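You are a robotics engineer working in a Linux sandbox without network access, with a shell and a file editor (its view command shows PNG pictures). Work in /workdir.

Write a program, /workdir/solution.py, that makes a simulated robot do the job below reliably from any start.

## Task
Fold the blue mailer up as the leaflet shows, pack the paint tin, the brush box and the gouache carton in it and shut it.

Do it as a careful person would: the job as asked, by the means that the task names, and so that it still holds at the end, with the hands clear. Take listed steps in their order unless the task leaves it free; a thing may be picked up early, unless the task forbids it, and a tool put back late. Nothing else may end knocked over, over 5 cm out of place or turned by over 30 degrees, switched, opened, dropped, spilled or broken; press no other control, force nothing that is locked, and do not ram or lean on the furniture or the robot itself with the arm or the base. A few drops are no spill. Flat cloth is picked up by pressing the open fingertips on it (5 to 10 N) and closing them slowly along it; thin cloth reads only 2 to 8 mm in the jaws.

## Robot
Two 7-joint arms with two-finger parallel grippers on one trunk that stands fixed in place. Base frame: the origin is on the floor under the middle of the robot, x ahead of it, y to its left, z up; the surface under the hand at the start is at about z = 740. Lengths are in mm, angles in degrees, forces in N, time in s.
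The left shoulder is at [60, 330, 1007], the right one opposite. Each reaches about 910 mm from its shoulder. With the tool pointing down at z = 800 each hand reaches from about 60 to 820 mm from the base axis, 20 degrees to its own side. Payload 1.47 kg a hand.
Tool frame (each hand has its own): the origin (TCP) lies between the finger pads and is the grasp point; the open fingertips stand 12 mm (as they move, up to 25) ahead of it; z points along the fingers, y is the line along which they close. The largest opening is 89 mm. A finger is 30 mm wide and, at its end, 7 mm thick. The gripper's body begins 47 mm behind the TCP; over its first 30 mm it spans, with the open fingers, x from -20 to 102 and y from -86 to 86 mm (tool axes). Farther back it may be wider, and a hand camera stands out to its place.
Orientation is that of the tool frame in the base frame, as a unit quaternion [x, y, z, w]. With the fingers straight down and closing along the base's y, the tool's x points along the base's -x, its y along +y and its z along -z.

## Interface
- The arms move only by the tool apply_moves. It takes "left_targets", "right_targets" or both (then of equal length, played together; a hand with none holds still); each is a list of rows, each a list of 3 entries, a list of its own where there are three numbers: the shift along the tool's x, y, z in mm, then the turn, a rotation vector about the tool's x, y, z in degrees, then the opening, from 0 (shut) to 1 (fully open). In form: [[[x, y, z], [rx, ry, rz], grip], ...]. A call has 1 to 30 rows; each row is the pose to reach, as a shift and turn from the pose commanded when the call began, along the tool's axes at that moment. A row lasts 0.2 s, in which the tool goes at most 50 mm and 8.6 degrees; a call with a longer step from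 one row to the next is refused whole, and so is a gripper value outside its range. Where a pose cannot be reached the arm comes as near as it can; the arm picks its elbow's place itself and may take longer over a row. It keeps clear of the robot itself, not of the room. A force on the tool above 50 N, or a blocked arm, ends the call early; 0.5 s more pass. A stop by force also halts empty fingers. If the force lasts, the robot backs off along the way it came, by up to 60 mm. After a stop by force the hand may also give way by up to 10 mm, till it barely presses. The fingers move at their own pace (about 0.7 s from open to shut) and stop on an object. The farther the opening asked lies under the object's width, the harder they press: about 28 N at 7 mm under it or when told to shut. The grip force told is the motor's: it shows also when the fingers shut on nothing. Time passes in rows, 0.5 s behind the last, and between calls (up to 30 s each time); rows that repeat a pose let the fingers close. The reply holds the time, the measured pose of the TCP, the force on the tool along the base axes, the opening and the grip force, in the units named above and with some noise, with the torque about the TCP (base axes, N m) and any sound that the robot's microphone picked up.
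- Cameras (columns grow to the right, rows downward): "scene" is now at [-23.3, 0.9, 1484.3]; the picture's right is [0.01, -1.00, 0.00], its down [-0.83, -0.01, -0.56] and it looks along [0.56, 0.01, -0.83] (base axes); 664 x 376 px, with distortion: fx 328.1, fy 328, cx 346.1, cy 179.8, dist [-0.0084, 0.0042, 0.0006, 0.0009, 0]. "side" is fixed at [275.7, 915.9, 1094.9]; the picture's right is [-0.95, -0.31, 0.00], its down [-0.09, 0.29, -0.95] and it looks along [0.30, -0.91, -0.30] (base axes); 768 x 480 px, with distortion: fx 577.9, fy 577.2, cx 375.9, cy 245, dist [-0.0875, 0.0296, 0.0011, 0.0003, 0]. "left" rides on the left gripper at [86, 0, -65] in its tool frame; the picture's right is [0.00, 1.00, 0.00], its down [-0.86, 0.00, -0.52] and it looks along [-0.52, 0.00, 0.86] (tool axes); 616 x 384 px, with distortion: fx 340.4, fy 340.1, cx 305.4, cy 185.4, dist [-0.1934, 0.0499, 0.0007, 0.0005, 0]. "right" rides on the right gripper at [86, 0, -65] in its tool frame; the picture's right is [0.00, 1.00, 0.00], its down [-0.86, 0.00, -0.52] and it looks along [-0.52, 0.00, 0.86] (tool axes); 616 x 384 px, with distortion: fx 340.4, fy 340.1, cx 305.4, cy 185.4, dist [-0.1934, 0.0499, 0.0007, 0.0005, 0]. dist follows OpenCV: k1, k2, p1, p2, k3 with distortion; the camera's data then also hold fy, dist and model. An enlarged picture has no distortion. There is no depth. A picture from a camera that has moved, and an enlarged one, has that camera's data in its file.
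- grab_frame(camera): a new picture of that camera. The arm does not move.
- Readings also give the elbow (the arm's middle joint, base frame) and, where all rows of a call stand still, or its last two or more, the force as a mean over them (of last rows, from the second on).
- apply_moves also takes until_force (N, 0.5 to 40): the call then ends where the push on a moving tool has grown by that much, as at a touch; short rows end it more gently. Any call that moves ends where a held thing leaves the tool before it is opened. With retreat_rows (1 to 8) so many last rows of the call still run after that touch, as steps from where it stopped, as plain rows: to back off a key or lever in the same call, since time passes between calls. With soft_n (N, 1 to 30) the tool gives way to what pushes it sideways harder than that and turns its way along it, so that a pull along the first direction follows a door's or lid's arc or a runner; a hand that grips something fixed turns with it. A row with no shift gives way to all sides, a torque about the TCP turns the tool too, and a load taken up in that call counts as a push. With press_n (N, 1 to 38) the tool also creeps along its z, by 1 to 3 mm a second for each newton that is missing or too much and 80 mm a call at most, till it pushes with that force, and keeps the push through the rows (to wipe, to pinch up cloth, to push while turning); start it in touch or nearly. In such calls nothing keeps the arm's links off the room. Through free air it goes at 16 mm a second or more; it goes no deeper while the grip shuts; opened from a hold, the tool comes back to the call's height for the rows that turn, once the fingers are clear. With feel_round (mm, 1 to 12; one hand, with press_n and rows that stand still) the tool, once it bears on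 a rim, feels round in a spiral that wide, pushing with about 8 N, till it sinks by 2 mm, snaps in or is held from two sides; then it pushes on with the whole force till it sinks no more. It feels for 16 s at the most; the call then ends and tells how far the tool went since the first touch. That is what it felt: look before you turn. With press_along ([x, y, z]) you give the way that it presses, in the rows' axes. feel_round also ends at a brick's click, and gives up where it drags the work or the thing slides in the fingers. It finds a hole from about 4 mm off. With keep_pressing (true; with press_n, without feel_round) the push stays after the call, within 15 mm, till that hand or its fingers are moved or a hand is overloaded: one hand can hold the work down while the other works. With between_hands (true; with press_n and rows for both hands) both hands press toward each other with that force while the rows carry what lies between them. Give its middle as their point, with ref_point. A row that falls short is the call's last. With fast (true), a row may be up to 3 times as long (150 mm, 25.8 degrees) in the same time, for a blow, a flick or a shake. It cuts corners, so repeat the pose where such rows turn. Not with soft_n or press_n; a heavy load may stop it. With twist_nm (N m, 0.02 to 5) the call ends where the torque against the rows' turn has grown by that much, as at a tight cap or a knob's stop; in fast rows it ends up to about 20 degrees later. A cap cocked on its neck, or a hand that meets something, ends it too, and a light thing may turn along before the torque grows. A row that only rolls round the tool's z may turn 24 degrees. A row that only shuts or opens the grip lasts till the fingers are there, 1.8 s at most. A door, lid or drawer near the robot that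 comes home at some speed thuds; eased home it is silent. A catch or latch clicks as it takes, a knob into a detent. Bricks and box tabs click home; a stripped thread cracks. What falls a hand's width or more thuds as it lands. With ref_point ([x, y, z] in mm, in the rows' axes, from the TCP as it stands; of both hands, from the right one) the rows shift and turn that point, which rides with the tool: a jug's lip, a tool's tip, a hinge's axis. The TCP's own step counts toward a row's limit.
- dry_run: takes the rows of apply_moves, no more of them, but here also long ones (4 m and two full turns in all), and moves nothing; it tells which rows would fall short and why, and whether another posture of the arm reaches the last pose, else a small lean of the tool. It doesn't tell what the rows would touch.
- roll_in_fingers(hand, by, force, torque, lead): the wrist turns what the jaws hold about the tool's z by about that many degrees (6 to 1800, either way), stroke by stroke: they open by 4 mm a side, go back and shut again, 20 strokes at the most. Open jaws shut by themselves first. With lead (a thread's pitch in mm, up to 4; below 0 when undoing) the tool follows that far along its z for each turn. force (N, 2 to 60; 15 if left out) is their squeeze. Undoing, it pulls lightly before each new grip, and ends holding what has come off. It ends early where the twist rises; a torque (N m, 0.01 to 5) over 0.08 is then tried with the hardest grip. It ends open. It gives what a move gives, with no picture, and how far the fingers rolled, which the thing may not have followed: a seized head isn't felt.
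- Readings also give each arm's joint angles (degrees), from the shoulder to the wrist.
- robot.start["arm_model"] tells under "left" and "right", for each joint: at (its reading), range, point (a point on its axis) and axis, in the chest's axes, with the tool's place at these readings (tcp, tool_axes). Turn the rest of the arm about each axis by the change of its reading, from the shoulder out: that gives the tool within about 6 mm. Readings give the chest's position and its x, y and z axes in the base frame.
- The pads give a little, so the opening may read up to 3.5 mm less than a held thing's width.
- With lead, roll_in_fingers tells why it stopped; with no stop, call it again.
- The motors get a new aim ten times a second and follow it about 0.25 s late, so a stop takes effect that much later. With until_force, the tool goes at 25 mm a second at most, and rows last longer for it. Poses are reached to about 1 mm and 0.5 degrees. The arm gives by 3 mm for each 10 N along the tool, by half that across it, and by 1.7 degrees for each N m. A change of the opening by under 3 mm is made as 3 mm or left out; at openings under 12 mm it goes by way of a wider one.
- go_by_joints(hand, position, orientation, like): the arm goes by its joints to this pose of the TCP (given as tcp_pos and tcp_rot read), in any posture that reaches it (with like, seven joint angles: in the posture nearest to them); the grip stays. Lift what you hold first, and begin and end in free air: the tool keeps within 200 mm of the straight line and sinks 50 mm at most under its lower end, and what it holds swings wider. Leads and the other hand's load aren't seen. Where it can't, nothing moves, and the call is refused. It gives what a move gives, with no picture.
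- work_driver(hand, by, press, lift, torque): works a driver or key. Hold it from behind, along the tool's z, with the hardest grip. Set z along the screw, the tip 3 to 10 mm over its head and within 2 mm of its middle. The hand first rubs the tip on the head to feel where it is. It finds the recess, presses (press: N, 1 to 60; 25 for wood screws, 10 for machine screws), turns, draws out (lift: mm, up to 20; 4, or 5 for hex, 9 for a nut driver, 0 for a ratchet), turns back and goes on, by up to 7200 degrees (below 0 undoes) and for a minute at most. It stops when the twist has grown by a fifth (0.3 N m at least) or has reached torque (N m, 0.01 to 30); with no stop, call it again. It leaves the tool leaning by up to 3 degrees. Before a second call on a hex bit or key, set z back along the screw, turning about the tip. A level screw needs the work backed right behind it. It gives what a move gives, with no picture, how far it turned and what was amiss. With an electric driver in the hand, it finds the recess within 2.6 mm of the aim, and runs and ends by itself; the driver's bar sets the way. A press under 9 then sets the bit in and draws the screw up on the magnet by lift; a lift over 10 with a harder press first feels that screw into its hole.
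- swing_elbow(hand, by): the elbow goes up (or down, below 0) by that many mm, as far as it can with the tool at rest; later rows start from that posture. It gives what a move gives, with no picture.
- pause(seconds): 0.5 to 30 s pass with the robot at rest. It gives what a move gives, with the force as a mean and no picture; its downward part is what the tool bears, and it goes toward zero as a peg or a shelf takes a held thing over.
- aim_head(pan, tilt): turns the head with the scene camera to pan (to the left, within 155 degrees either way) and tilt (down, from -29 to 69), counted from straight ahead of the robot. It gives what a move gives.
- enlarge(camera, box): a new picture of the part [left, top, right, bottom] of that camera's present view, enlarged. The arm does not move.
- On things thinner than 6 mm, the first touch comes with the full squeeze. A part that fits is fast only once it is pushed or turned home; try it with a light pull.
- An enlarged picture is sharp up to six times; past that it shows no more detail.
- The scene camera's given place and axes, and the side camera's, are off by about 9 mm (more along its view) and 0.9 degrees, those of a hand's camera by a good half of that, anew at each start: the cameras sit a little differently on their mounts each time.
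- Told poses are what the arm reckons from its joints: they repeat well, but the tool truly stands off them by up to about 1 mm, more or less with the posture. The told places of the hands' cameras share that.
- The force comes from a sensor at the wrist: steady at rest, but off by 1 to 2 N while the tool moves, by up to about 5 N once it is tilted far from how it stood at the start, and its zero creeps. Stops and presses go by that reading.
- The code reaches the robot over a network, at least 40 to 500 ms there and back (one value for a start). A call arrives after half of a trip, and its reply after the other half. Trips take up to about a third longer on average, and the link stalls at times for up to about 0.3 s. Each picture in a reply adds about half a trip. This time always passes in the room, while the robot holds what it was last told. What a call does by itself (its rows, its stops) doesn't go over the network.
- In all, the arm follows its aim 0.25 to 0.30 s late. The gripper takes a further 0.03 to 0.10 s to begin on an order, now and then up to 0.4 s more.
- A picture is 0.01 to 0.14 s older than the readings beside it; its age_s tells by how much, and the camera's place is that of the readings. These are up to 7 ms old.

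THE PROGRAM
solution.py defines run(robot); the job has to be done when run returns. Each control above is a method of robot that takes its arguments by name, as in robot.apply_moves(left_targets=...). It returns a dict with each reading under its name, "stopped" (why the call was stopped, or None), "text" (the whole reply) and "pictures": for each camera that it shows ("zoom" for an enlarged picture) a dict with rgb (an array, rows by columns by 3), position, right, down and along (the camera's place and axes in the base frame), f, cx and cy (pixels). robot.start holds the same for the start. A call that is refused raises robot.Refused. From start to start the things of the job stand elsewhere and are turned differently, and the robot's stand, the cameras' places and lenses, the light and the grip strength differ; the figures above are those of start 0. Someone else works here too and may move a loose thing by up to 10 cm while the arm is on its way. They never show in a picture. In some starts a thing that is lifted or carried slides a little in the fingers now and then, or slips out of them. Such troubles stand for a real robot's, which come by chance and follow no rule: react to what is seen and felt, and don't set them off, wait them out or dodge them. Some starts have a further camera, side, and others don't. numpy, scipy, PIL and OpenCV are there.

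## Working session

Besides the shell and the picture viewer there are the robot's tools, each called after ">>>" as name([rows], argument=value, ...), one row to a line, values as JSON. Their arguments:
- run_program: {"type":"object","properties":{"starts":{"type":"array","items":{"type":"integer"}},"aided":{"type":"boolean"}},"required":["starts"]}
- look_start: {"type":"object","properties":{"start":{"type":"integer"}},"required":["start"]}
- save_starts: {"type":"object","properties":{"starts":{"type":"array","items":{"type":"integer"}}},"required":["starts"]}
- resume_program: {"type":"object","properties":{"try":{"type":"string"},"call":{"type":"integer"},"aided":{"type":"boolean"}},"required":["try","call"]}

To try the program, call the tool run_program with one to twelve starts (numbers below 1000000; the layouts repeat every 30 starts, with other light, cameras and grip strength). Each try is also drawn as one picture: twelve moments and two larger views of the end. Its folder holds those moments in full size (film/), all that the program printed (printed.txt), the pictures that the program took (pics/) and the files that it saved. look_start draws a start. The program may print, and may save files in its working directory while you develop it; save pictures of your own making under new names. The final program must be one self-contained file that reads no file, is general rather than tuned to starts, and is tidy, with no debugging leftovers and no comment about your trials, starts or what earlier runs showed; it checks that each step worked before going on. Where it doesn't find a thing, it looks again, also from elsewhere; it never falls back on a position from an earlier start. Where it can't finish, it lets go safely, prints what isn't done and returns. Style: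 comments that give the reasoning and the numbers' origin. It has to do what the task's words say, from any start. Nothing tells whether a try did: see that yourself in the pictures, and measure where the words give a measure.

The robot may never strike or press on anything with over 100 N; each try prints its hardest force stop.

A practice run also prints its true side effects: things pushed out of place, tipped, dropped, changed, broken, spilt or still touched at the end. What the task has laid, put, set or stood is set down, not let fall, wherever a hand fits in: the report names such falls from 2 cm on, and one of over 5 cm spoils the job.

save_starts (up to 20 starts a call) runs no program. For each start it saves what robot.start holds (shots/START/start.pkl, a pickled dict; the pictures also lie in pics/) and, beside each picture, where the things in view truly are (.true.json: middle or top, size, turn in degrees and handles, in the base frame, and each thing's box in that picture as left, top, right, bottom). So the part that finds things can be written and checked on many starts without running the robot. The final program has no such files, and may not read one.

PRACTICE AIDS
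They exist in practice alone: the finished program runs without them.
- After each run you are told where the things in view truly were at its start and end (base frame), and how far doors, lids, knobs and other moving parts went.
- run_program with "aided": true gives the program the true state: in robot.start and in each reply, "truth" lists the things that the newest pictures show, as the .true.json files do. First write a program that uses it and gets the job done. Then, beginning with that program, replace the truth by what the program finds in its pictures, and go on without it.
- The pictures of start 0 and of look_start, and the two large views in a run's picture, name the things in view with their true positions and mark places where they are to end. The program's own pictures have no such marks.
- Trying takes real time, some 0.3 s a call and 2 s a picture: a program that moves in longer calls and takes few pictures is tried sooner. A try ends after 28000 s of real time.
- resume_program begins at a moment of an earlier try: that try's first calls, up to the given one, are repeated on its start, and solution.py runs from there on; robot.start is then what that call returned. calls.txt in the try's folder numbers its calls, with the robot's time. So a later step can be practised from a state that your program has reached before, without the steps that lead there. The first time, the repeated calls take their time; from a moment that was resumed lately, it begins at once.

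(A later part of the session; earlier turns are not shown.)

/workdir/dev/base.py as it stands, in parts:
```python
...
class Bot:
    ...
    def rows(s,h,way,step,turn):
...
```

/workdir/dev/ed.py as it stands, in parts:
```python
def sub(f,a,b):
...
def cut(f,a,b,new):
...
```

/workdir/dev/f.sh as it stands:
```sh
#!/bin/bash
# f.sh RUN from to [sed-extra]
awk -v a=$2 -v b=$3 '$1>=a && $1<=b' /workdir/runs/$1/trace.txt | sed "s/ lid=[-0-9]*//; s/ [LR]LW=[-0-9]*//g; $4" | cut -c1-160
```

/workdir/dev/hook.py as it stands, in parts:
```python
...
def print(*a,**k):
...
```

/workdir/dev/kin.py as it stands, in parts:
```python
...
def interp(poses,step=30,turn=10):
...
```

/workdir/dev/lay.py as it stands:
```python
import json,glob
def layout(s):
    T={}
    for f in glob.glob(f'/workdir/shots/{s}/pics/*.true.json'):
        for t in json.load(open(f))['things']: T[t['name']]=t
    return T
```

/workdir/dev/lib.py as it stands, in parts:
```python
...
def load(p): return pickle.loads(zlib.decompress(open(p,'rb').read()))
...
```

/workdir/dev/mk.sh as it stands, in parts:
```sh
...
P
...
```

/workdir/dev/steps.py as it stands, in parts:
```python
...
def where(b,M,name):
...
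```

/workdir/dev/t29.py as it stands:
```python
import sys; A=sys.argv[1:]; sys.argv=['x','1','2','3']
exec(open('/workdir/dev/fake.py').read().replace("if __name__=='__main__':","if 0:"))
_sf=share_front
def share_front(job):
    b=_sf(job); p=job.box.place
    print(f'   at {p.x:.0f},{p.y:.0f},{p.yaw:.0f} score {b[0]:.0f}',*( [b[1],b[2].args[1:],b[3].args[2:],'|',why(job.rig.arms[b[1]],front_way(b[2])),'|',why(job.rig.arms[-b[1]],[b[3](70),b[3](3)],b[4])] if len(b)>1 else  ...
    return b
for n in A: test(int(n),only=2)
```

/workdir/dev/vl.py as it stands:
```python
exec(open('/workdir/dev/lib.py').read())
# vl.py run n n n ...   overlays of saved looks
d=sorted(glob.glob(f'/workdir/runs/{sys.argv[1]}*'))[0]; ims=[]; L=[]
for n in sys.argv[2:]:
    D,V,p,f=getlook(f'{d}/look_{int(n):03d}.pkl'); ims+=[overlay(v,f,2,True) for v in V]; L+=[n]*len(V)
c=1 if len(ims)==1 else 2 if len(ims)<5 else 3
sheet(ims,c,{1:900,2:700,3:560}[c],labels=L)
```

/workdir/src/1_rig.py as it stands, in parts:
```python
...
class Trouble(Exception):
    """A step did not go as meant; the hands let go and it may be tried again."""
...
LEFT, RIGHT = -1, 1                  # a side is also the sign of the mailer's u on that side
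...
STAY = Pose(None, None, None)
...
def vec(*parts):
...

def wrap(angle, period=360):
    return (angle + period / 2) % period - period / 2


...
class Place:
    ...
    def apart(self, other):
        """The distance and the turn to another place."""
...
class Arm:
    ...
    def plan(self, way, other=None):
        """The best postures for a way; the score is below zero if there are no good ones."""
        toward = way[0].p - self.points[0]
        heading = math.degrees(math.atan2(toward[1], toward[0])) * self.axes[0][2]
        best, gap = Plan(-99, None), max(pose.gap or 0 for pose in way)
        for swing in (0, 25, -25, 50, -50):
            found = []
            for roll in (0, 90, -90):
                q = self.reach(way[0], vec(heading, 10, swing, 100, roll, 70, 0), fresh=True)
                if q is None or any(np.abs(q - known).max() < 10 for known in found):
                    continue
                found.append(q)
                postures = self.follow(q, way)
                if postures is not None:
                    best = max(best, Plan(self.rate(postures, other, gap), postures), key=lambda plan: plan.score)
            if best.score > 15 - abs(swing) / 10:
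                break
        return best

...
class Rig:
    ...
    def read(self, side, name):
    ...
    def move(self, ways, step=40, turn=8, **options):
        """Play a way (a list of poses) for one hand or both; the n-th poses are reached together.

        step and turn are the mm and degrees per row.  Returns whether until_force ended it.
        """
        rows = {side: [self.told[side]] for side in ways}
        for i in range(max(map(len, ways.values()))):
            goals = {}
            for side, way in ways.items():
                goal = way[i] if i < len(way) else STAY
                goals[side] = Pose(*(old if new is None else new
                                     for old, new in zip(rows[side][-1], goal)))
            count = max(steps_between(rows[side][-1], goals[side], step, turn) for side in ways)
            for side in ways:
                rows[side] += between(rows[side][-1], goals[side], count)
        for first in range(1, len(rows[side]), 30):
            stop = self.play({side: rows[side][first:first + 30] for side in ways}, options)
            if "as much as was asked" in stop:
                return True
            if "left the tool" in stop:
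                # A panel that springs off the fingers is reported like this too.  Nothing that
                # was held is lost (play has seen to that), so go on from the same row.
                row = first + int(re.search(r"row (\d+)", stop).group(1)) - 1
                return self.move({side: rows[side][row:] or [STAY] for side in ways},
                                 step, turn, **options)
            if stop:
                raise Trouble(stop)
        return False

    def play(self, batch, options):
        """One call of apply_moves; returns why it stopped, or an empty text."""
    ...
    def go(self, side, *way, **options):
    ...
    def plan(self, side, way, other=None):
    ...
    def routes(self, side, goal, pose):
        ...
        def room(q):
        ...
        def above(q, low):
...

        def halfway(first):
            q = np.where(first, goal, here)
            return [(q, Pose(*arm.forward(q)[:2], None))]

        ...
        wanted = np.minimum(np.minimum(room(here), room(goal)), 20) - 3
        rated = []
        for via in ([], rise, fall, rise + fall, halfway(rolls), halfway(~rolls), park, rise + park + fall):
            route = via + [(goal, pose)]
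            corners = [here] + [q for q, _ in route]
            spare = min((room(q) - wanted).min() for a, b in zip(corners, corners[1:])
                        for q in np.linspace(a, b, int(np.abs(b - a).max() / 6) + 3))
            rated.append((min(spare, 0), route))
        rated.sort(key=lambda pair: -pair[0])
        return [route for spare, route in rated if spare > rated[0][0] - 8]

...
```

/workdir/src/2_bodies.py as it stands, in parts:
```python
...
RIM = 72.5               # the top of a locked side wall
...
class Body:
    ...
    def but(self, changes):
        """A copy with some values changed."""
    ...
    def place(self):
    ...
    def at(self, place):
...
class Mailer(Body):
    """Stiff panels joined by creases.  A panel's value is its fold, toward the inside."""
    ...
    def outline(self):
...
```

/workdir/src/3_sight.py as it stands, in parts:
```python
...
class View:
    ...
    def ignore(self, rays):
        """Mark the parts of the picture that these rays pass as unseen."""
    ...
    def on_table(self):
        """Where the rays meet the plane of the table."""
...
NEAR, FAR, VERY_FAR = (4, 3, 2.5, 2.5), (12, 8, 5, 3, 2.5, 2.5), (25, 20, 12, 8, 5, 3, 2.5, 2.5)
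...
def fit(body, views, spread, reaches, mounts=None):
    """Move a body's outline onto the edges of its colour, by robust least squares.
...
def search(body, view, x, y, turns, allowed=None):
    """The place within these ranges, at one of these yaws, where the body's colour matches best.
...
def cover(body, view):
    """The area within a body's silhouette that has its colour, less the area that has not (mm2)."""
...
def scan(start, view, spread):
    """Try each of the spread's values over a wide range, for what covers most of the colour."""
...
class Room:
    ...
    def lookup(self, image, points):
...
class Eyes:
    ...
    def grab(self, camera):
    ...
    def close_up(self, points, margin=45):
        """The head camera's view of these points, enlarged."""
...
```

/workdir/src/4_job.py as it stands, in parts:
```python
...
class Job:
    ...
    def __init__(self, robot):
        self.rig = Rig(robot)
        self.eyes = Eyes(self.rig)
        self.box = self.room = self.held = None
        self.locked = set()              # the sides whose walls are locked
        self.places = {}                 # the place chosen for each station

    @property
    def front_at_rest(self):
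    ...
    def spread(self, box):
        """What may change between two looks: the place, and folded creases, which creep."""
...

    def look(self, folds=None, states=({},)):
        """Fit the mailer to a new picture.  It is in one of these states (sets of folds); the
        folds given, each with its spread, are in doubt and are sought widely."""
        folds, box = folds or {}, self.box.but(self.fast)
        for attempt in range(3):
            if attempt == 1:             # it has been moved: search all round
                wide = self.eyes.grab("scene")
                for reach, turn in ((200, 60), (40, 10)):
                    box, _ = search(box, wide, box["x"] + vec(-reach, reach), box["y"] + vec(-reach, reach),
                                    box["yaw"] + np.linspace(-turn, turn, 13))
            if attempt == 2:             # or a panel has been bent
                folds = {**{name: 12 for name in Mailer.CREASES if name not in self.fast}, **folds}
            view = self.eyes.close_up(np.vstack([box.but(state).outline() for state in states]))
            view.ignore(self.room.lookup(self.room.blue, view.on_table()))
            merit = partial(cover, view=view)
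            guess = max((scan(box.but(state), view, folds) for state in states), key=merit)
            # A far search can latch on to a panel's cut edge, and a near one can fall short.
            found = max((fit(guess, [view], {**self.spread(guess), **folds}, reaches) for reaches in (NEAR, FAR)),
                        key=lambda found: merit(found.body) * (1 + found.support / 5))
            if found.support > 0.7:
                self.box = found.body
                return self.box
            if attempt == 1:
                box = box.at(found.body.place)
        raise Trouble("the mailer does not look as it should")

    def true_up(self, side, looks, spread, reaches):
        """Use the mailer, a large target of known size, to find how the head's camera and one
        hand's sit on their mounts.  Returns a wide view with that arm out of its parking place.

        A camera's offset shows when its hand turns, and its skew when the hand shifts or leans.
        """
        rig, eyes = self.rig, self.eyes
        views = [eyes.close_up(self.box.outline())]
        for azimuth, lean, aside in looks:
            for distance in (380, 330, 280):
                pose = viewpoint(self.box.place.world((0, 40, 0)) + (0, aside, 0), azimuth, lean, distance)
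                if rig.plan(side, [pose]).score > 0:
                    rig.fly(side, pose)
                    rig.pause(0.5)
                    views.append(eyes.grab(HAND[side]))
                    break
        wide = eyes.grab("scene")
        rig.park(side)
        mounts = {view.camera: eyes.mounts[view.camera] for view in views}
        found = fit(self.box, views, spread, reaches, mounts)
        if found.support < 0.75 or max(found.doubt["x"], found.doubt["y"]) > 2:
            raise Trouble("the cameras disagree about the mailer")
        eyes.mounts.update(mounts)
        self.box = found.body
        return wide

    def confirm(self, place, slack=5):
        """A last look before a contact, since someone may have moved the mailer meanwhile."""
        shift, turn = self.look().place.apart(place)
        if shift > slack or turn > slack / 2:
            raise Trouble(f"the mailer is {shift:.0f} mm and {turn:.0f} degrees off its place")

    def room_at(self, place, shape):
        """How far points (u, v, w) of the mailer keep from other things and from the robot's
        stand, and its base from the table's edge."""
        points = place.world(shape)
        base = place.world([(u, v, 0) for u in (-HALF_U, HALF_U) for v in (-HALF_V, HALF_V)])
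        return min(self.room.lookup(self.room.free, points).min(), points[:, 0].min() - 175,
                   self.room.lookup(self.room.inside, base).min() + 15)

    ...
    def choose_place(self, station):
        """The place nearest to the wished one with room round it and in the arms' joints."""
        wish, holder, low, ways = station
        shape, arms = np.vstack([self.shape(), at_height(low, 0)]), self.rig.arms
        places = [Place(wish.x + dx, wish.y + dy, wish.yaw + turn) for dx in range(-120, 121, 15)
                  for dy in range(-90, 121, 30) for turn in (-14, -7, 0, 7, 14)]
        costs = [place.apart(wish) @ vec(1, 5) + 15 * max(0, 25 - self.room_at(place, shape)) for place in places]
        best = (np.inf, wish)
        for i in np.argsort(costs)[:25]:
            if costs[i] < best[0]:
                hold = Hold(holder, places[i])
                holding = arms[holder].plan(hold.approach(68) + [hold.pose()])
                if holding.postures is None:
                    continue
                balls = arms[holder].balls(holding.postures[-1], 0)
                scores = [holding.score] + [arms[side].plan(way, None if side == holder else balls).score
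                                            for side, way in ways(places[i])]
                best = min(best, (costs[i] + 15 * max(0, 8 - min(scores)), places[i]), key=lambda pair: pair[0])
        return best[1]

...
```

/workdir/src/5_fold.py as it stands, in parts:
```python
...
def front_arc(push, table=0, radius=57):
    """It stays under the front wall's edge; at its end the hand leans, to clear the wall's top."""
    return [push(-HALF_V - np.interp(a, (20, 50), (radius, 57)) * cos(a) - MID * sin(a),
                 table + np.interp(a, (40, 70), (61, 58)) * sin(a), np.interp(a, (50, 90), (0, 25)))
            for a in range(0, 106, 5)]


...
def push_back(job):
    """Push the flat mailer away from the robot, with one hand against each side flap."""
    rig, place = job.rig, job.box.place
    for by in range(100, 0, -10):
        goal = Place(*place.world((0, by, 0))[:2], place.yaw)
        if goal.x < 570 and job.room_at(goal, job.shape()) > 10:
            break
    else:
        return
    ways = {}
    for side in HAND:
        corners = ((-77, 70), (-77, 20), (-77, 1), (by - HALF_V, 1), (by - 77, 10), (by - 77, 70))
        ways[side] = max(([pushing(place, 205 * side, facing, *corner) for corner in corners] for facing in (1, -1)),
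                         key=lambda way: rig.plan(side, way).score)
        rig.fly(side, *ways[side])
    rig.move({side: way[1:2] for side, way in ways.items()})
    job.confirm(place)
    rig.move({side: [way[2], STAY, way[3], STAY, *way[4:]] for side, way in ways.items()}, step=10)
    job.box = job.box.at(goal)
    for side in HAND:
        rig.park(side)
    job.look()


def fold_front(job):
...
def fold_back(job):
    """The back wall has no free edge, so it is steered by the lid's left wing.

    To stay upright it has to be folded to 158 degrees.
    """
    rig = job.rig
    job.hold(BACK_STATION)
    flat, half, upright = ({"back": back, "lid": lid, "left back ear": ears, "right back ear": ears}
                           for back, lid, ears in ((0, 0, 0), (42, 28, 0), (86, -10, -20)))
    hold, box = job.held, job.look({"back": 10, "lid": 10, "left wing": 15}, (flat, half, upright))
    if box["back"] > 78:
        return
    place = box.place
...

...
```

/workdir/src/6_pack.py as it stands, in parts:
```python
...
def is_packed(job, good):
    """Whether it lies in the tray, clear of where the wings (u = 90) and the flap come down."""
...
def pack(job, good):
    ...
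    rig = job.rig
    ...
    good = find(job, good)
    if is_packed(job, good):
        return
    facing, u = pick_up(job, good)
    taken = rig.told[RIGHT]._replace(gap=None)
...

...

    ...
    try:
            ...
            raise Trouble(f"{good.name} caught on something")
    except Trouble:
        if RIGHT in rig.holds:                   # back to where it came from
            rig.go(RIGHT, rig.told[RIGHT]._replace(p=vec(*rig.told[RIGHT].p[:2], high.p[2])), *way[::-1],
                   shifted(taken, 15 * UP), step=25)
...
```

```bash
cd /workdir; grep -A14 "== 10" runs/080_start17/log.txt | cut -c1-150;  grep -A14 "== 9" runs/080_start21/log.txt | cut -c1-150; grep -A22 "== 1 " runs/080_start14/log.txt | cut -c1-150
```

```text
== 10 packing the brush box n=250 t=503 
   fit 251 s0.92 c549 (458,140,-93) e(1,0,1)
   fit 251 s0.92 c549 (458,140,-93) e(1,0,1)
   fit 253 scene 1.00/1.00 white err [1.7 2.9 0.5 0.1]
   fit 257 right 1.00/1.00 white err [-0.2 -0.8 -1.   0.1]
   fit 259 right 1.00/1.00 white err [-0.2 -1.1 -1.6  0.1]
   STOP 263 stopped in row 5 (right hand): the held thing left the tool; the commanded pose is now the measured one
   at call 263 BW=89 FW=90 LBE=90 LFE=90 LIW=87 LOW=90 LWT=92 RBE=90 RFE=90 RIW=90 ROW=90 RWT=89 lid=-56
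Trouble in packing the gouache carton: the right hand lost what it held.
   fit 268 s0.92 c550 (458,140,-93) e(1,0,1)
   fit 268 s0.92 c550 (458,140,-93) e(1,0,1)
   fit 270 scene 1.00/1.00 white err [0.9 3.5 0.5 0.2]
   fit 274 right 1.00/1.00 white err [-0.8 -0.5 -0.8  0.2]
   fit 276 right 1.00/1.00 white err [-0.9 -0.8 -1.7  0.4]
   fit 281 s0.92 c182 (458,140,-93) e(1,0,1)
== 9 packing the paint tin n=234 t=514 
   fit 235 s0.95 c559 (460,139,-94) e(1,-0,0)
   fit 235 s0.95 c559 (460,139,-94) e(1,-0,0)
   fit 237 scene 0.94/0.76 green err [0.3 3.7 0.  0.3]
   fit 241 right 1.00/1.00 green err [ 0.6 -0.9 -1.4  0.2]
   fit 243 right 0.19/0.19 green err [ -8.3 -19.2   1.3   1.8]
   at call 243 BW=89 FW=90 LBE=90 LFE=90 LIW=86 LLW=-2 LOW=90 LWT=93 RBE=90 RFE=90 RIW=91 ROW=90 RWT=89 lid=-56
Trouble in packing the brush box: the brush box is not where it seemed to be.
   fit 248 s0.92 c559 (460,139,-94) e(1,-0,0)
   fit 248 s0.94 c559 (460,139,-94) e(1,-0,0)
   fit 250 scene 0.94/0.91 green err [ 0.7  3.2  0.  -0.2]
   fit 254 right 1.00/1.00 green err [ 0.6 -0.6 -1.8 -0.2]
   fit 256 right 1.00/1.00 green err [-0.1 -0.5 -2.5 -0.3]
   fit 262 s0.91 c151 (460,139,-94) e(1,-0,0)
   fit 262 s0.91 c151 (460,139,-94) e(1,-0,0)
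== 1 olding up the front wall n=46 t=96 
   fit 47 s1.00 c983 (428,302,-121) e(1,-1,-0)
   fit 47 s1.00 c983 (428,302,-121) e(1,-1,-0)
   fit 50 s0.69 c116 (428,302,-121) e(1,-1,-0)
   fit 50 s0.69 c116 (428,302,-121) e(1,-1,-0)
   fit 52 s0.01 c-227 (625,190,-110) e(198,-113,11)
   fit 52 s0.03 c-221 (620,191,-108) e(193,-112,13)
   fit 53 s0.07 c82 (620,190,-109) e(193,-113,12) front=58/57 back=-36/0 lid=-18/-0? LBE=-28/0 LW=3/-0? LOW=-36/0 LWT=-15/-0 RBE=36/0 RW=-4/0? ROW=-36
   fit 53 s0.17 c84 (617,198,-106) e(190,-105,15) front=58/57 back=-36/0 lid=-16/-0? LBE=-28/0 LW=4/-0? LOW=-31/0 LWT=-17/-0 RBE=36/0 RW=-4/0? ROW=-36
   at call 53 FW=57
Trouble in folding up the back wall: the mailer does not look as it should.
   fit 58 s1.00 c983 (428,302,-121) e(1,-1,-0)
   fit 58 s1.00 c983 (428,302,-121) e(1,-1,-0)
   fit 61 s0.70 c117 (428,303,-121) e(1,-0,-0)
   fit 61 s0.70 c117 (428,303,-121) e(1,-0,-0)
   fit 65 s0.97 c524 (424,244,-66) e(2,-0,-0)
   fit 65 s0.97 c524 (424,244,-66) e(2,-0,-0)
   fit 66 s0.97 c523 (424,244,-66) e(2,-0,-0) back=-1/-0 lid=2/-0? LW=0/-0?
   fit 66 s0.97 c523 (424,244,-66) e(2,-0,-0) back=-1/-0 lid=2/-0? LW=0/-0?
   fit 85 s0.82 c635 (425,243,-66) e(3,-2,-0)t1 back=85/88 lid=-11/-15 LBE=-21/-30 LW=2/-2 RBE=-20/-30
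   fit 85 s0.83 c635 (425,243,-66) e(3,-2,-0)t1 back=85/88 lid=-11/-15 LBE=-21/-30 LW=2/-2 RBE=-20/-30
== 2 folding up the back wall n=85 t=187 
   fit 89 s0.76 c325 (419,228,-112) e(2,2,-0) RBE=-20/-30
```

```bash
cd /workdir; python3 dev/vl.py 080_start14 50 85 89; grep -h "fit.* s0\.[0-7]" runs/080*/log.txt | cut -c1-100
```

```text
   fit 5 s0.46 c1046 (428,309,-122) e(-1,7,-1)
   fit 50 s0.69 c116 (428,302,-121) e(1,-1,-0)
   fit 50 s0.69 c116 (428,302,-121) e(1,-1,-0)
   fit 52 s0.01 c-227 (625,190,-110) e(198,-113,11)
   fit 52 s0.03 c-221 (620,191,-108) e(193,-112,13)
   fit 53 s0.07 c82 (620,190,-109) e(193,-113,12) front=58/57 back=-36/0 lid=-18/-0? LBE=-28/0 LW=3/
   fit 53 s0.17 c84 (617,198,-106) e(190,-105,15) front=58/57 back=-36/0 lid=-16/-0? LBE=-28/0 LW=4/
   fit 61 s0.70 c117 (428,303,-121) e(1,-0,-0)
   fit 61 s0.70 c117 (428,303,-121) e(1,-0,-0)
   fit 89 s0.76 c325 (419,228,-112) e(2,2,-0) RBE=-20/-30
   fit 89 s0.78 c325 (419,227,-112) e(2,1,-0) RBE=-20/-30
   fit 6 s0.31 c1084 (430,250,-82) e(25,6,0)
   fit 5 s0.78 c1111 (379,90,-81) e(-4,-9,-1)
   fit 5 s0.60 c1126 (377,223,-81) e(-14,-12,0)
   fit 27 s0.52 c1030 (465,245,-83) e(5,0,1)
   fit 160 s0.75 c632 (479,304,-112) e(1,-2,-0)t1 ROW=92/90? RWT=87/90? RIW=93/90
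   fit 6 s0.73 c1021 (505,225,-81) e(24,0,0)
```

View /workdir/view/m.png

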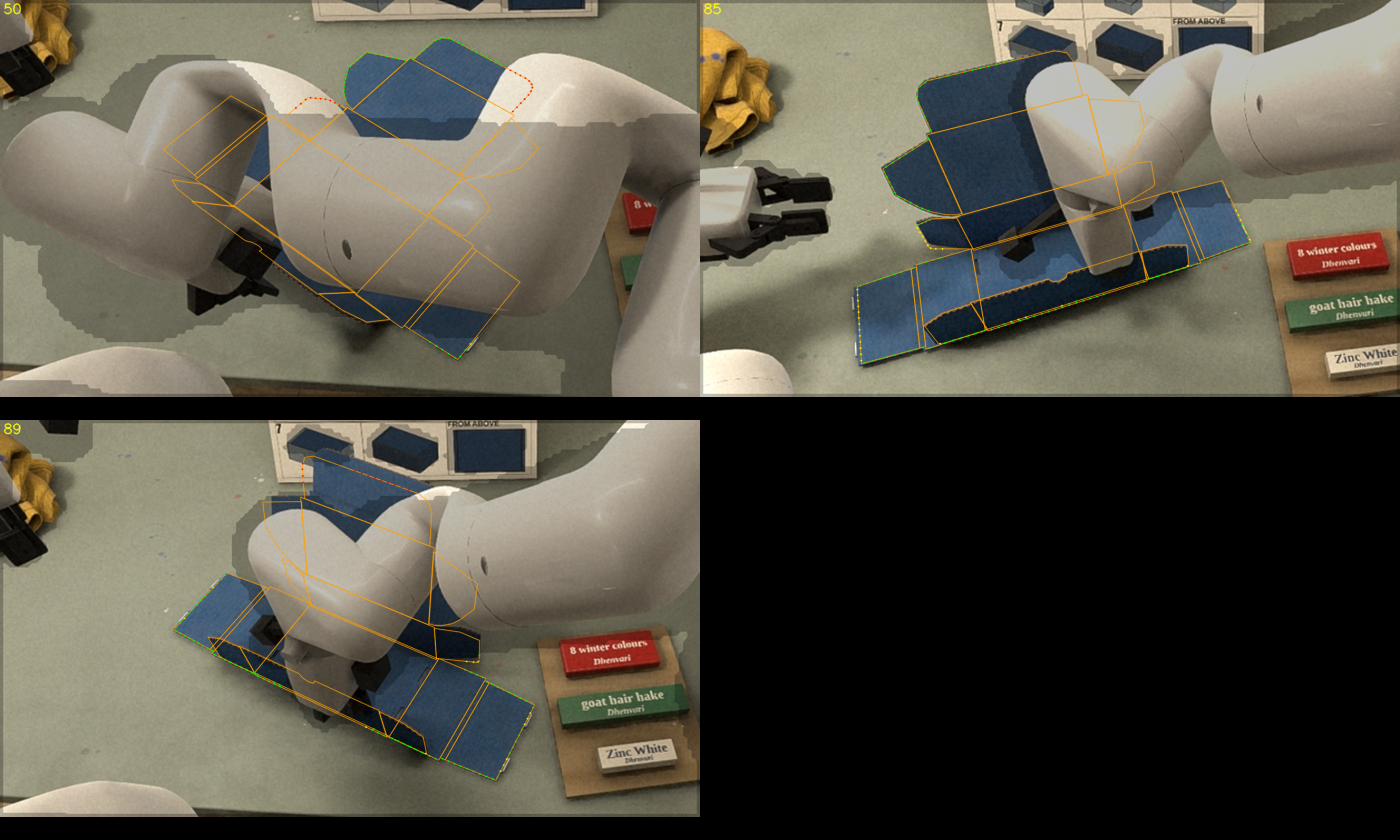

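```bash
cd /workdir; for s in 21 14; do grep -E "LBE=-[345]" runs/080_start$s/trace.txt | cut -c1-150 | (head -12); echo; done
```

```text
65 apply 129s |l -107,-16,72 F-3,-2,29 g3 |r 63,-90,41 F-1,-3,4 g3 | FW=57 LBE=-33 lid=-44 @-5,-4,1 2
66 pause 134s |l -107,-17,67 F-0,-4,14 g3 |r 63,-90,41 F-1,-2,4 g3 | FW=57 LBE=-55 LLW=-2 lid=-50 @-5,-4,1 2
67 pause 139s |l -107,-17,66 F0,-3,12 g3 |r 63,-90,41 F-1,-2,4 g3 | FW=56 LBE=-58 LLW=-2 lid=-50 @-4,-3,1 1
68 apply 143s |l -109,68,111 F4,1,-0 g3 |r 63,-88,41 F-2,-0,2 g3 | BW=87 FW=56 LBE=-30 LLW=-2 lid=-10 @-6,-2,3 2 t1
69 apply 145s |l -108,68,111 F4,1,-1 g3 |r 62,-64,50 F-4,-0,2 g3 | BW=88 FW=89 LBE=-30 LLW=-2 RBE=-30 lid=-10 @-6,-3,3 1 t1
70 apply 147s |l -107,68,110 F0,1,0 g50 |r 65,-63,50 F-1,-0,3 g3 | BW=88 FW=89 LBE=-30 LLW=-2 lid=-16 @-1,-1,2 -0 t1
71 apply 149s |l -216,77,139 F0,2,1 g50 |r 65,-63,50 F-1,-0,3 g3 | BW=88 FW=89 LBE=-30 LLW=-2 RBE=-30 lid=-16 @-1,-1,2 -0
78 go_by 173s |l -204,117,85 F-0,0,-0 g0 |r 66,-63,50 F1,0,3 g3 | BW=85 FW=89 LBE=-30 LLW=-2 RBE=-30 @0,-1,2 0
79 apply 175s |l -140,117,13 F-0,1,0 g0 |r 66,-63,50 F0,0,3 g3 | BW=85 FW=89 LBE=-30 LLW=-2 RBE=-30 @0,-1,2 0

78 apply 166s |l -105,-16,72 F-1,-5,28 g3 |r 62,-90,41 F-3,-2,3 g3 | FW=57 LBE=-33 LLW=-2 lid=-44 @-5,-4,1 2
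79 pause 171s |l -105,-17,67 F2,-7,15 g3 |r 62,-90,41 F-3,-2,3 g3 | FW=57 LBE=-54 LLW=-2 lid=-49 @-6,-3,1 2
80 pause 176s |l -105,-17,66 F2,-7,13 g3 |r 62,-90,41 F-3,-2,3 g3 | FW=57 LBE=-56 LLW=-2 lid=-50 @-6,-3,1 2
81 apply 180s |l -107,69,111 F4,-2,1 g3 |r 62,-88,41 F-3,-0,2 g3 | BW=86 FW=57 LBE=-30 LLW=-3 lid=-9 @-6,-1,4 2 t1
82 apply 182s |l -106,68,111 F6,-2,0 g3 |r 62,-64,50 F-4,0,2 g3 | BW=86 FW=89 LBE=-30 LLW=-3 RBE=-30 lid=-8 @-6,-3,3 2 t1
83 apply 186s |l -106,67,111 F1,-2,2 g50 |r 64,-64,49 F-1,-1,4 g3 | BW=88 FW=89 LBE=-30 LLW=-2 lid=-15 @-2,-1,3 0 t1
84 apply 187s |l -217,76,140 F1,-2,2 g50 |r 64,-64,49 F-1,-1,3 g3 | BW=88 FW=89 LBE=-30 LLW=-2 RBE=-30 lid=-15 @-2,-1,3 0 t1
91 go_by 212s |l -205,117,86 F1,0,2 g0 |r 67,-65,49 F0,0,2 g3 | BW=84 FW=89 LBE=-30 LLW=-2 RBE=-30 @1,-2,2 0
92 apply 215s |l -140,117,13 F1,0,1 g0 |r 67,-65,49 F0,0,2 g3 | BW=84 FW=89 LBE=-30 LLW=-2 RBE=-30 @1,-2,2 0
```

```bash
cd /workdir; ls runs/080_start17; sed -n 259,268p runs/080_start17/calls.txt | cut -c1-250; dev/f.sh 080_start17 260 266; python3 - <<'E'
exec(open('/workdir/dev/lib.py').read())
for n in (253,270):
    D=load(f'/workdir/runs/080_start17/look_{n}.pkl'); print(D['truth']['gouache carton'])
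for n in (241,243,250):
    D=load(f'/workdir/runs/080_start21/look_{n}.pkl'); print(D['truth']['brush box'])
E
```

```text
calls.txt
film
film.png
log.txt
look_006.pkl
look_018.pkl
look_019.pkl
look_025.pkl
look_044.pkl
look_045.pkl
look_048.pkl
look_052.pkl
look_053.pkl
look_072.pkl
look_076.pkl
look_089.pkl
look_091.pkl
look_096.pkl
look_099.pkl
look_103.pkl
look_116.pkl
look_117.pkl
look_142.pkl
look_144.pkl
look_149.pkl
look_152.pkl
look_156.pkl
look_157.pkl
look_177.pkl
look_179.pkl
look_180.pkl
look_191.pkl
look_192.pkl
look_204.pkl
look_205.pkl
look_207.pkl
look_211.pkl
look_213.pkl
look_218.pkl
look_225.pkl
look_227.pkl
look_228.pkl
look_230.pkl
look_234.pkl
look_236.pkl
look_241.pkl
look_248.pkl
look_250.pkl
look_251.pkl
look_253.pkl
look_257.pkl
look_259.pkl
look_268.pkl
look_270.pkl
look_274.pkl
look_276.pkl
look_281.pkl
look_288.pkl
look_290.pkl
look_291.pkl
look_292.pkl
look_295.pkl
look_305.pkl
look_306.pkl
look_307.pkl
look_311.pkl
look_351.pkl
look_352.pkl
look_353.pkl
look_357.pkl
look_374.pkl
pics
printed.txt
solution.py
state_1.pkl
state_10.pkl
state_11.pkl
state_12.pkl
state_13.pkl
state_14.pkl
state_15.pkl
state_2.pkl
state_3.pkl
state_4.pkl
state_5.pkl
state_6.pkl
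state_7.pkl
state_8.pkl
state_9.pkl
trace.txt
259 511.7 s grab_frame
260 513.1 s apply_moves
261 514.6 s apply_moves
262 515.7 s apply_moves
263 517.3 s apply_moves
264 518.2 s apply_moves
265 519.7 s apply_moves
266 520.7 s apply_moves
267 522.6 s go_by_joints
268 522.7 s enlarge
260 apply 513s | BW=89 FW=90 LFE=90 LWT=92 RBE=90 RFE=90 RIW=90 ROW=90 RWT=89 @0,-1,1 -1
261 apply 515s | BW=89 FW=90 LFE=90 LWT=92 RBE=90 RFE=90 RIW=90 ROW=90 RWT=89 @0,-1,1 -1
262 apply 516s | BW=89 FW=90 LFE=90 LWT=92 RBE=90 RFE=90 RIW=90 ROW=90 RWT=89 @0,-1,1 -1
263 apply 517s | FW=90 LFE=90 LWT=92 RBE=90 RFE=90 RIW=90 ROW=90 RWT=89 @0,-1,1 -1
264 apply 518s | FW=90 LFE=90 LWT=92 RBE=90 RFE=90 RIW=90 ROW=90 RWT=89 @0,-1,1 -1
265 apply 520s | LFE=90 LOW=90 LWT=92 RBE=90 RFE=90 RIW=90 ROW=90 RWT=89 @0,-1,1 -1
266 apply 521s | LFE=90 LOW=90 LWT=92 RBE=90 RFE=90 RIW=90 ROW=90 RWT=89 @0,-1,1 -1
{'name': 'gouache carton', 'centre': [421.0, -208.0, 757.0], 'size': [90.0, 26.0, 17.0], 'yaw': -78.0, 'tilt': 0, 'foot_top_z': [749.0, 766.0], 'at': 253}
{'name': 'gouache carton', 'centre': [421.0, -209.0, 757.0], 'size': [90.0, 26.0, 17.0], 'yaw': -78.0, 'tilt': 0, 'foot_top_z': [749.0, 766.0], 'at': 270}
{'name': 'brush box', 'centre': [423.0, -352.0, 757.0], 'size': [160.0, 36.0, 16.0], 'yaw': -15.0, 'tilt': 0, 'foot_top_z': [749.0, 765.0], 'at': 241}
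{'name': 'brush box', 'centre': [437.0, -325.0, 757.0], 'size': [160.0, 36.0, 16.0], 'yaw': -16.0, 'tilt': 0, 'foot_top_z': [749.0, 765.0], 'at': 243}
{'name': 'brush box', 'centre': [437.0, -325.0, 757.0], 'size': [160.0, 36.0, 16.0], 'yaw': -16.0, 'tilt': 0, 'foot_top_z': [749.0, 765.0], 'at': 250}
```

```bash
cd /workdir; cat > /tmp/e.py <<'E'
exec(open('/workdir/dev/ed.py').read())
cut('4_job.py','    def look(self, folds=None, states=({},)):','    def true_up(','''    def match(self, box, folds, states):
        """Fit the mailer to a new picture.  It is in one of these states (sets of folds); the
        folds given, each with its spread, are in doubt and are sought widely.

        Returns the fit's merit and the fit.
        """
        view = self.eyes.close_up(np.vstack([box.but(state).outline() for state in states]))
        view.ignore(self.room.lookup(self.room.blue, view.on_table()))
        guess = max((scan(box.but(state), view, folds) for state in states), key=partial(cover, view=view))
        # A far search can latch on to a panel's cut edge, and a near one can fall short.
        fits = [fit(guess, [view], {**self.spread(guess), **folds}, reaches) for reaches in (NEAR, FAR)]
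        return max(((cover(found.body, view) * (1 + found.support / 5), found) for found in fits), key=first)

    def look(self, folds=None, states=({},)):
        """Bring the model up to date, and return it."""
        folds, box = folds or {}, self.box.but(self.fast)
        best = self.match(box, folds, states)
        if best[1].support < 0.7:        # it has been moved, or a panel has been bent
            wide, moved = self.eyes.grab("scene"), box
            for reach, turn in ((200, 60), (40, 10)):
                moved, _ = search(moved, wide, moved["x"] + vec(-reach, reach), moved["y"] + vec(-reach, reach),
                                  moved["yaw"] + np.linspace(-turn, turn, 13))
            best = max(best, self.match(moved, folds, states), key=first)
        if best[1].support < 0.7:
            loose = {name: 12 for name in Mailer.CREASES if name not in self.fast}
            best = max(best, self.match(box.at(best[1].body.place), {**loose, **folds}, states), key=first)
        if best[1].support < 0.62:
            raise Trouble("the mailer does not look as it should")
        self.box = best[1].body
        return self.box

''')
cut('4_job.py','    def confirm(self','    def room_at(','''    def confirm(self, place, slack=5):
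        """A last look before a contact, since someone may have moved the mailer meanwhile.

        The arms hide much of it by then, so it is enough that half of the rest is where it was.
        """
        _, found = self.match(self.box, {}, ({},))
        if found.support < 0.55 or (found.body.place.apart(place) > (slack, slack / 2)).any():
            raise Trouble("the mailer has been moved")
        self.box = found.body

''')
sub('1_rig.py','def wrap(angle','''def first(items):
    return items[0]


def wrap(angle''')
sub('1_rig.py','''        def halfway(first):
            q = np.where(first, goal, here)''','''        def halfway(moved):
            q = np.where(moved, goal, here)''')
sub('1_rig.py','''        for first in range(1, len(rows[side]), 30):
            stop = self.play({side: rows[side][first:first + 30] for side in ways}, options)''','''        for begin in range(1, len(rows[side]), 30):
            stop = self.play({side: rows[side][begin:begin + 30] for side in ways}, options)''')
sub('1_rig.py','row = first + int(','row = begin + int(')
sub('1_rig.py','''postures), key=lambda plan: plan.score)''','''postures), key=first)''')
sub('1_rig.py','rated.sort(key=lambda pair: -pair[0])','rated.sort(key=first, reverse=True)')
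sub('4_job.py','places[i]), key=lambda pair: pair[0])','places[i]), key=first)')
sub('5_fold.py','''    """It stays under the front wall's edge; at its end the hand leans, to clear the wall's top."""''','''    """It stays under the front wall's edge.  The hand leans more and more: that wedges the edge
    up the finger, and in the end clears the wall's top."""''')
sub('5_fold.py','np.interp(a, (50, 90), (0, 25))','np.interp(a, (10, 40, 90), (0, 14, 25))')
sub('5_fold.py','(86, -10, -20)))','(86, -14, -26)))')
sub('4_job.py','''        self.places = {}                 # the place chosen for each station
''','''        self.places = {}                 # the place chosen for each station
        self.dropped = False             # whether the good in hand slipped out of the fingers
''')
sub('6_pack.py','''    if is_packed(job, good):
        return
    facing, u''','''    dropped, job.dropped = job.dropped, False
    if is_packed(job, good) and not dropped:     # what fell in is taken up again and set down
        return
    facing, u''')
sub('6_pack.py','''    except Trouble:
        if RIGHT in rig.holds:                   # back''','''    except Trouble:
        job.dropped = RIGHT not in rig.holds
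        if not job.dropped:                      # back''')
sub('6_pack.py','''        job.look()
        rig.go(RIGHT, above(RIM + 15), STAY, step=15)
''','''        job.confirm(job.box.place)
''')
E
python3 /tmp/e.py; export OMP_NUM_THREADS=1; (python3 dev/t29.py $(seq 0 14) > /tmp/a0 2>&1 & python3 dev/t29.py $(seq 15 29) > /tmp/a1 2>&1; wait); cat /tmp/a0 /tmp/a1 | grep -vE "^ +at [0-9,-]+ score (1[0-9]|20)" | grep -vE "^[0-9]+ \| t=[0-9]+ cpu=[0-9]+ \| $" | cut -c1-220
```

```text
   at 405,244,-82 score 4 -1 (45, 1) (90, 8, 1) | score 6 jnt4 8 elb 165 swing -32 wall 514 | score 10 jnt2 71 elb 82 swing 0 wall 113 apart 2
   at 405,244,-82 score 4 -1 (45, 1) (90, 8, 1) | score 6 jnt4 8 elb 165 swing -32 wall 514 | score 10 jnt2 71 elb 82 swing 0 wall 113 apart 2
17 | t=67 cpu=6 |  | ding up the front wall: {arm: -3, armF: 3}
   at 346,109,-120 score 9 1 (-45, -1) (0, 15, 1) | score 20 jnt4 80 elb 98 swing -14 wall 168 | score 11 jnt4 51 elb 129 swing 50 wall 496 apart 8
20 | t=69 cpu=4 |  | ding up the front wall: {arm: 3}
   at 345,241,-103 score -65 -1 (-45, 1) (90, 8, 1) | score -7 jnt7 0 elb 161 swing -70 wall 623 | score -18 jnt2 54 elb 71 swing 50 wall 53 apart -6
   at 391,235,-81 score -11 -1 (45, 1) (90, 8, 1) | score 5 jnt4 8 elb 166 swing -32 wall 502 | score 9 jnt2 71 elb 87 swing 25 wall 73 apart 2
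24 | t=87 cpu=7 |  | ding up the front wall: {jnt: 5}
   at 382,194,-82 score -31 -1 (45, 1) (90, 8, 1) | score 10 jnt4 10 elb 163 swing 20 wall 464 | score 9 jnt2 78 elb 99 swing 25 wall 103 apart 2
26 | t=91 cpu=6 |  | ding up the front wall: {jnt: 2}
   at 427,207,-105 score -31 -1 (-45, 1) (90, 8, 1) | score -0 jnt4 -0 elb 168 swing -7 wall 611 | score 10 jnt2 62 elb 66 swing 0 wall 98 apart 2
```

```bash
cd /workdir; dev/mk.sh dev "VERB=0; TRIES=3"; cp -r src dev/src_0745
```

```text
(no output)
```

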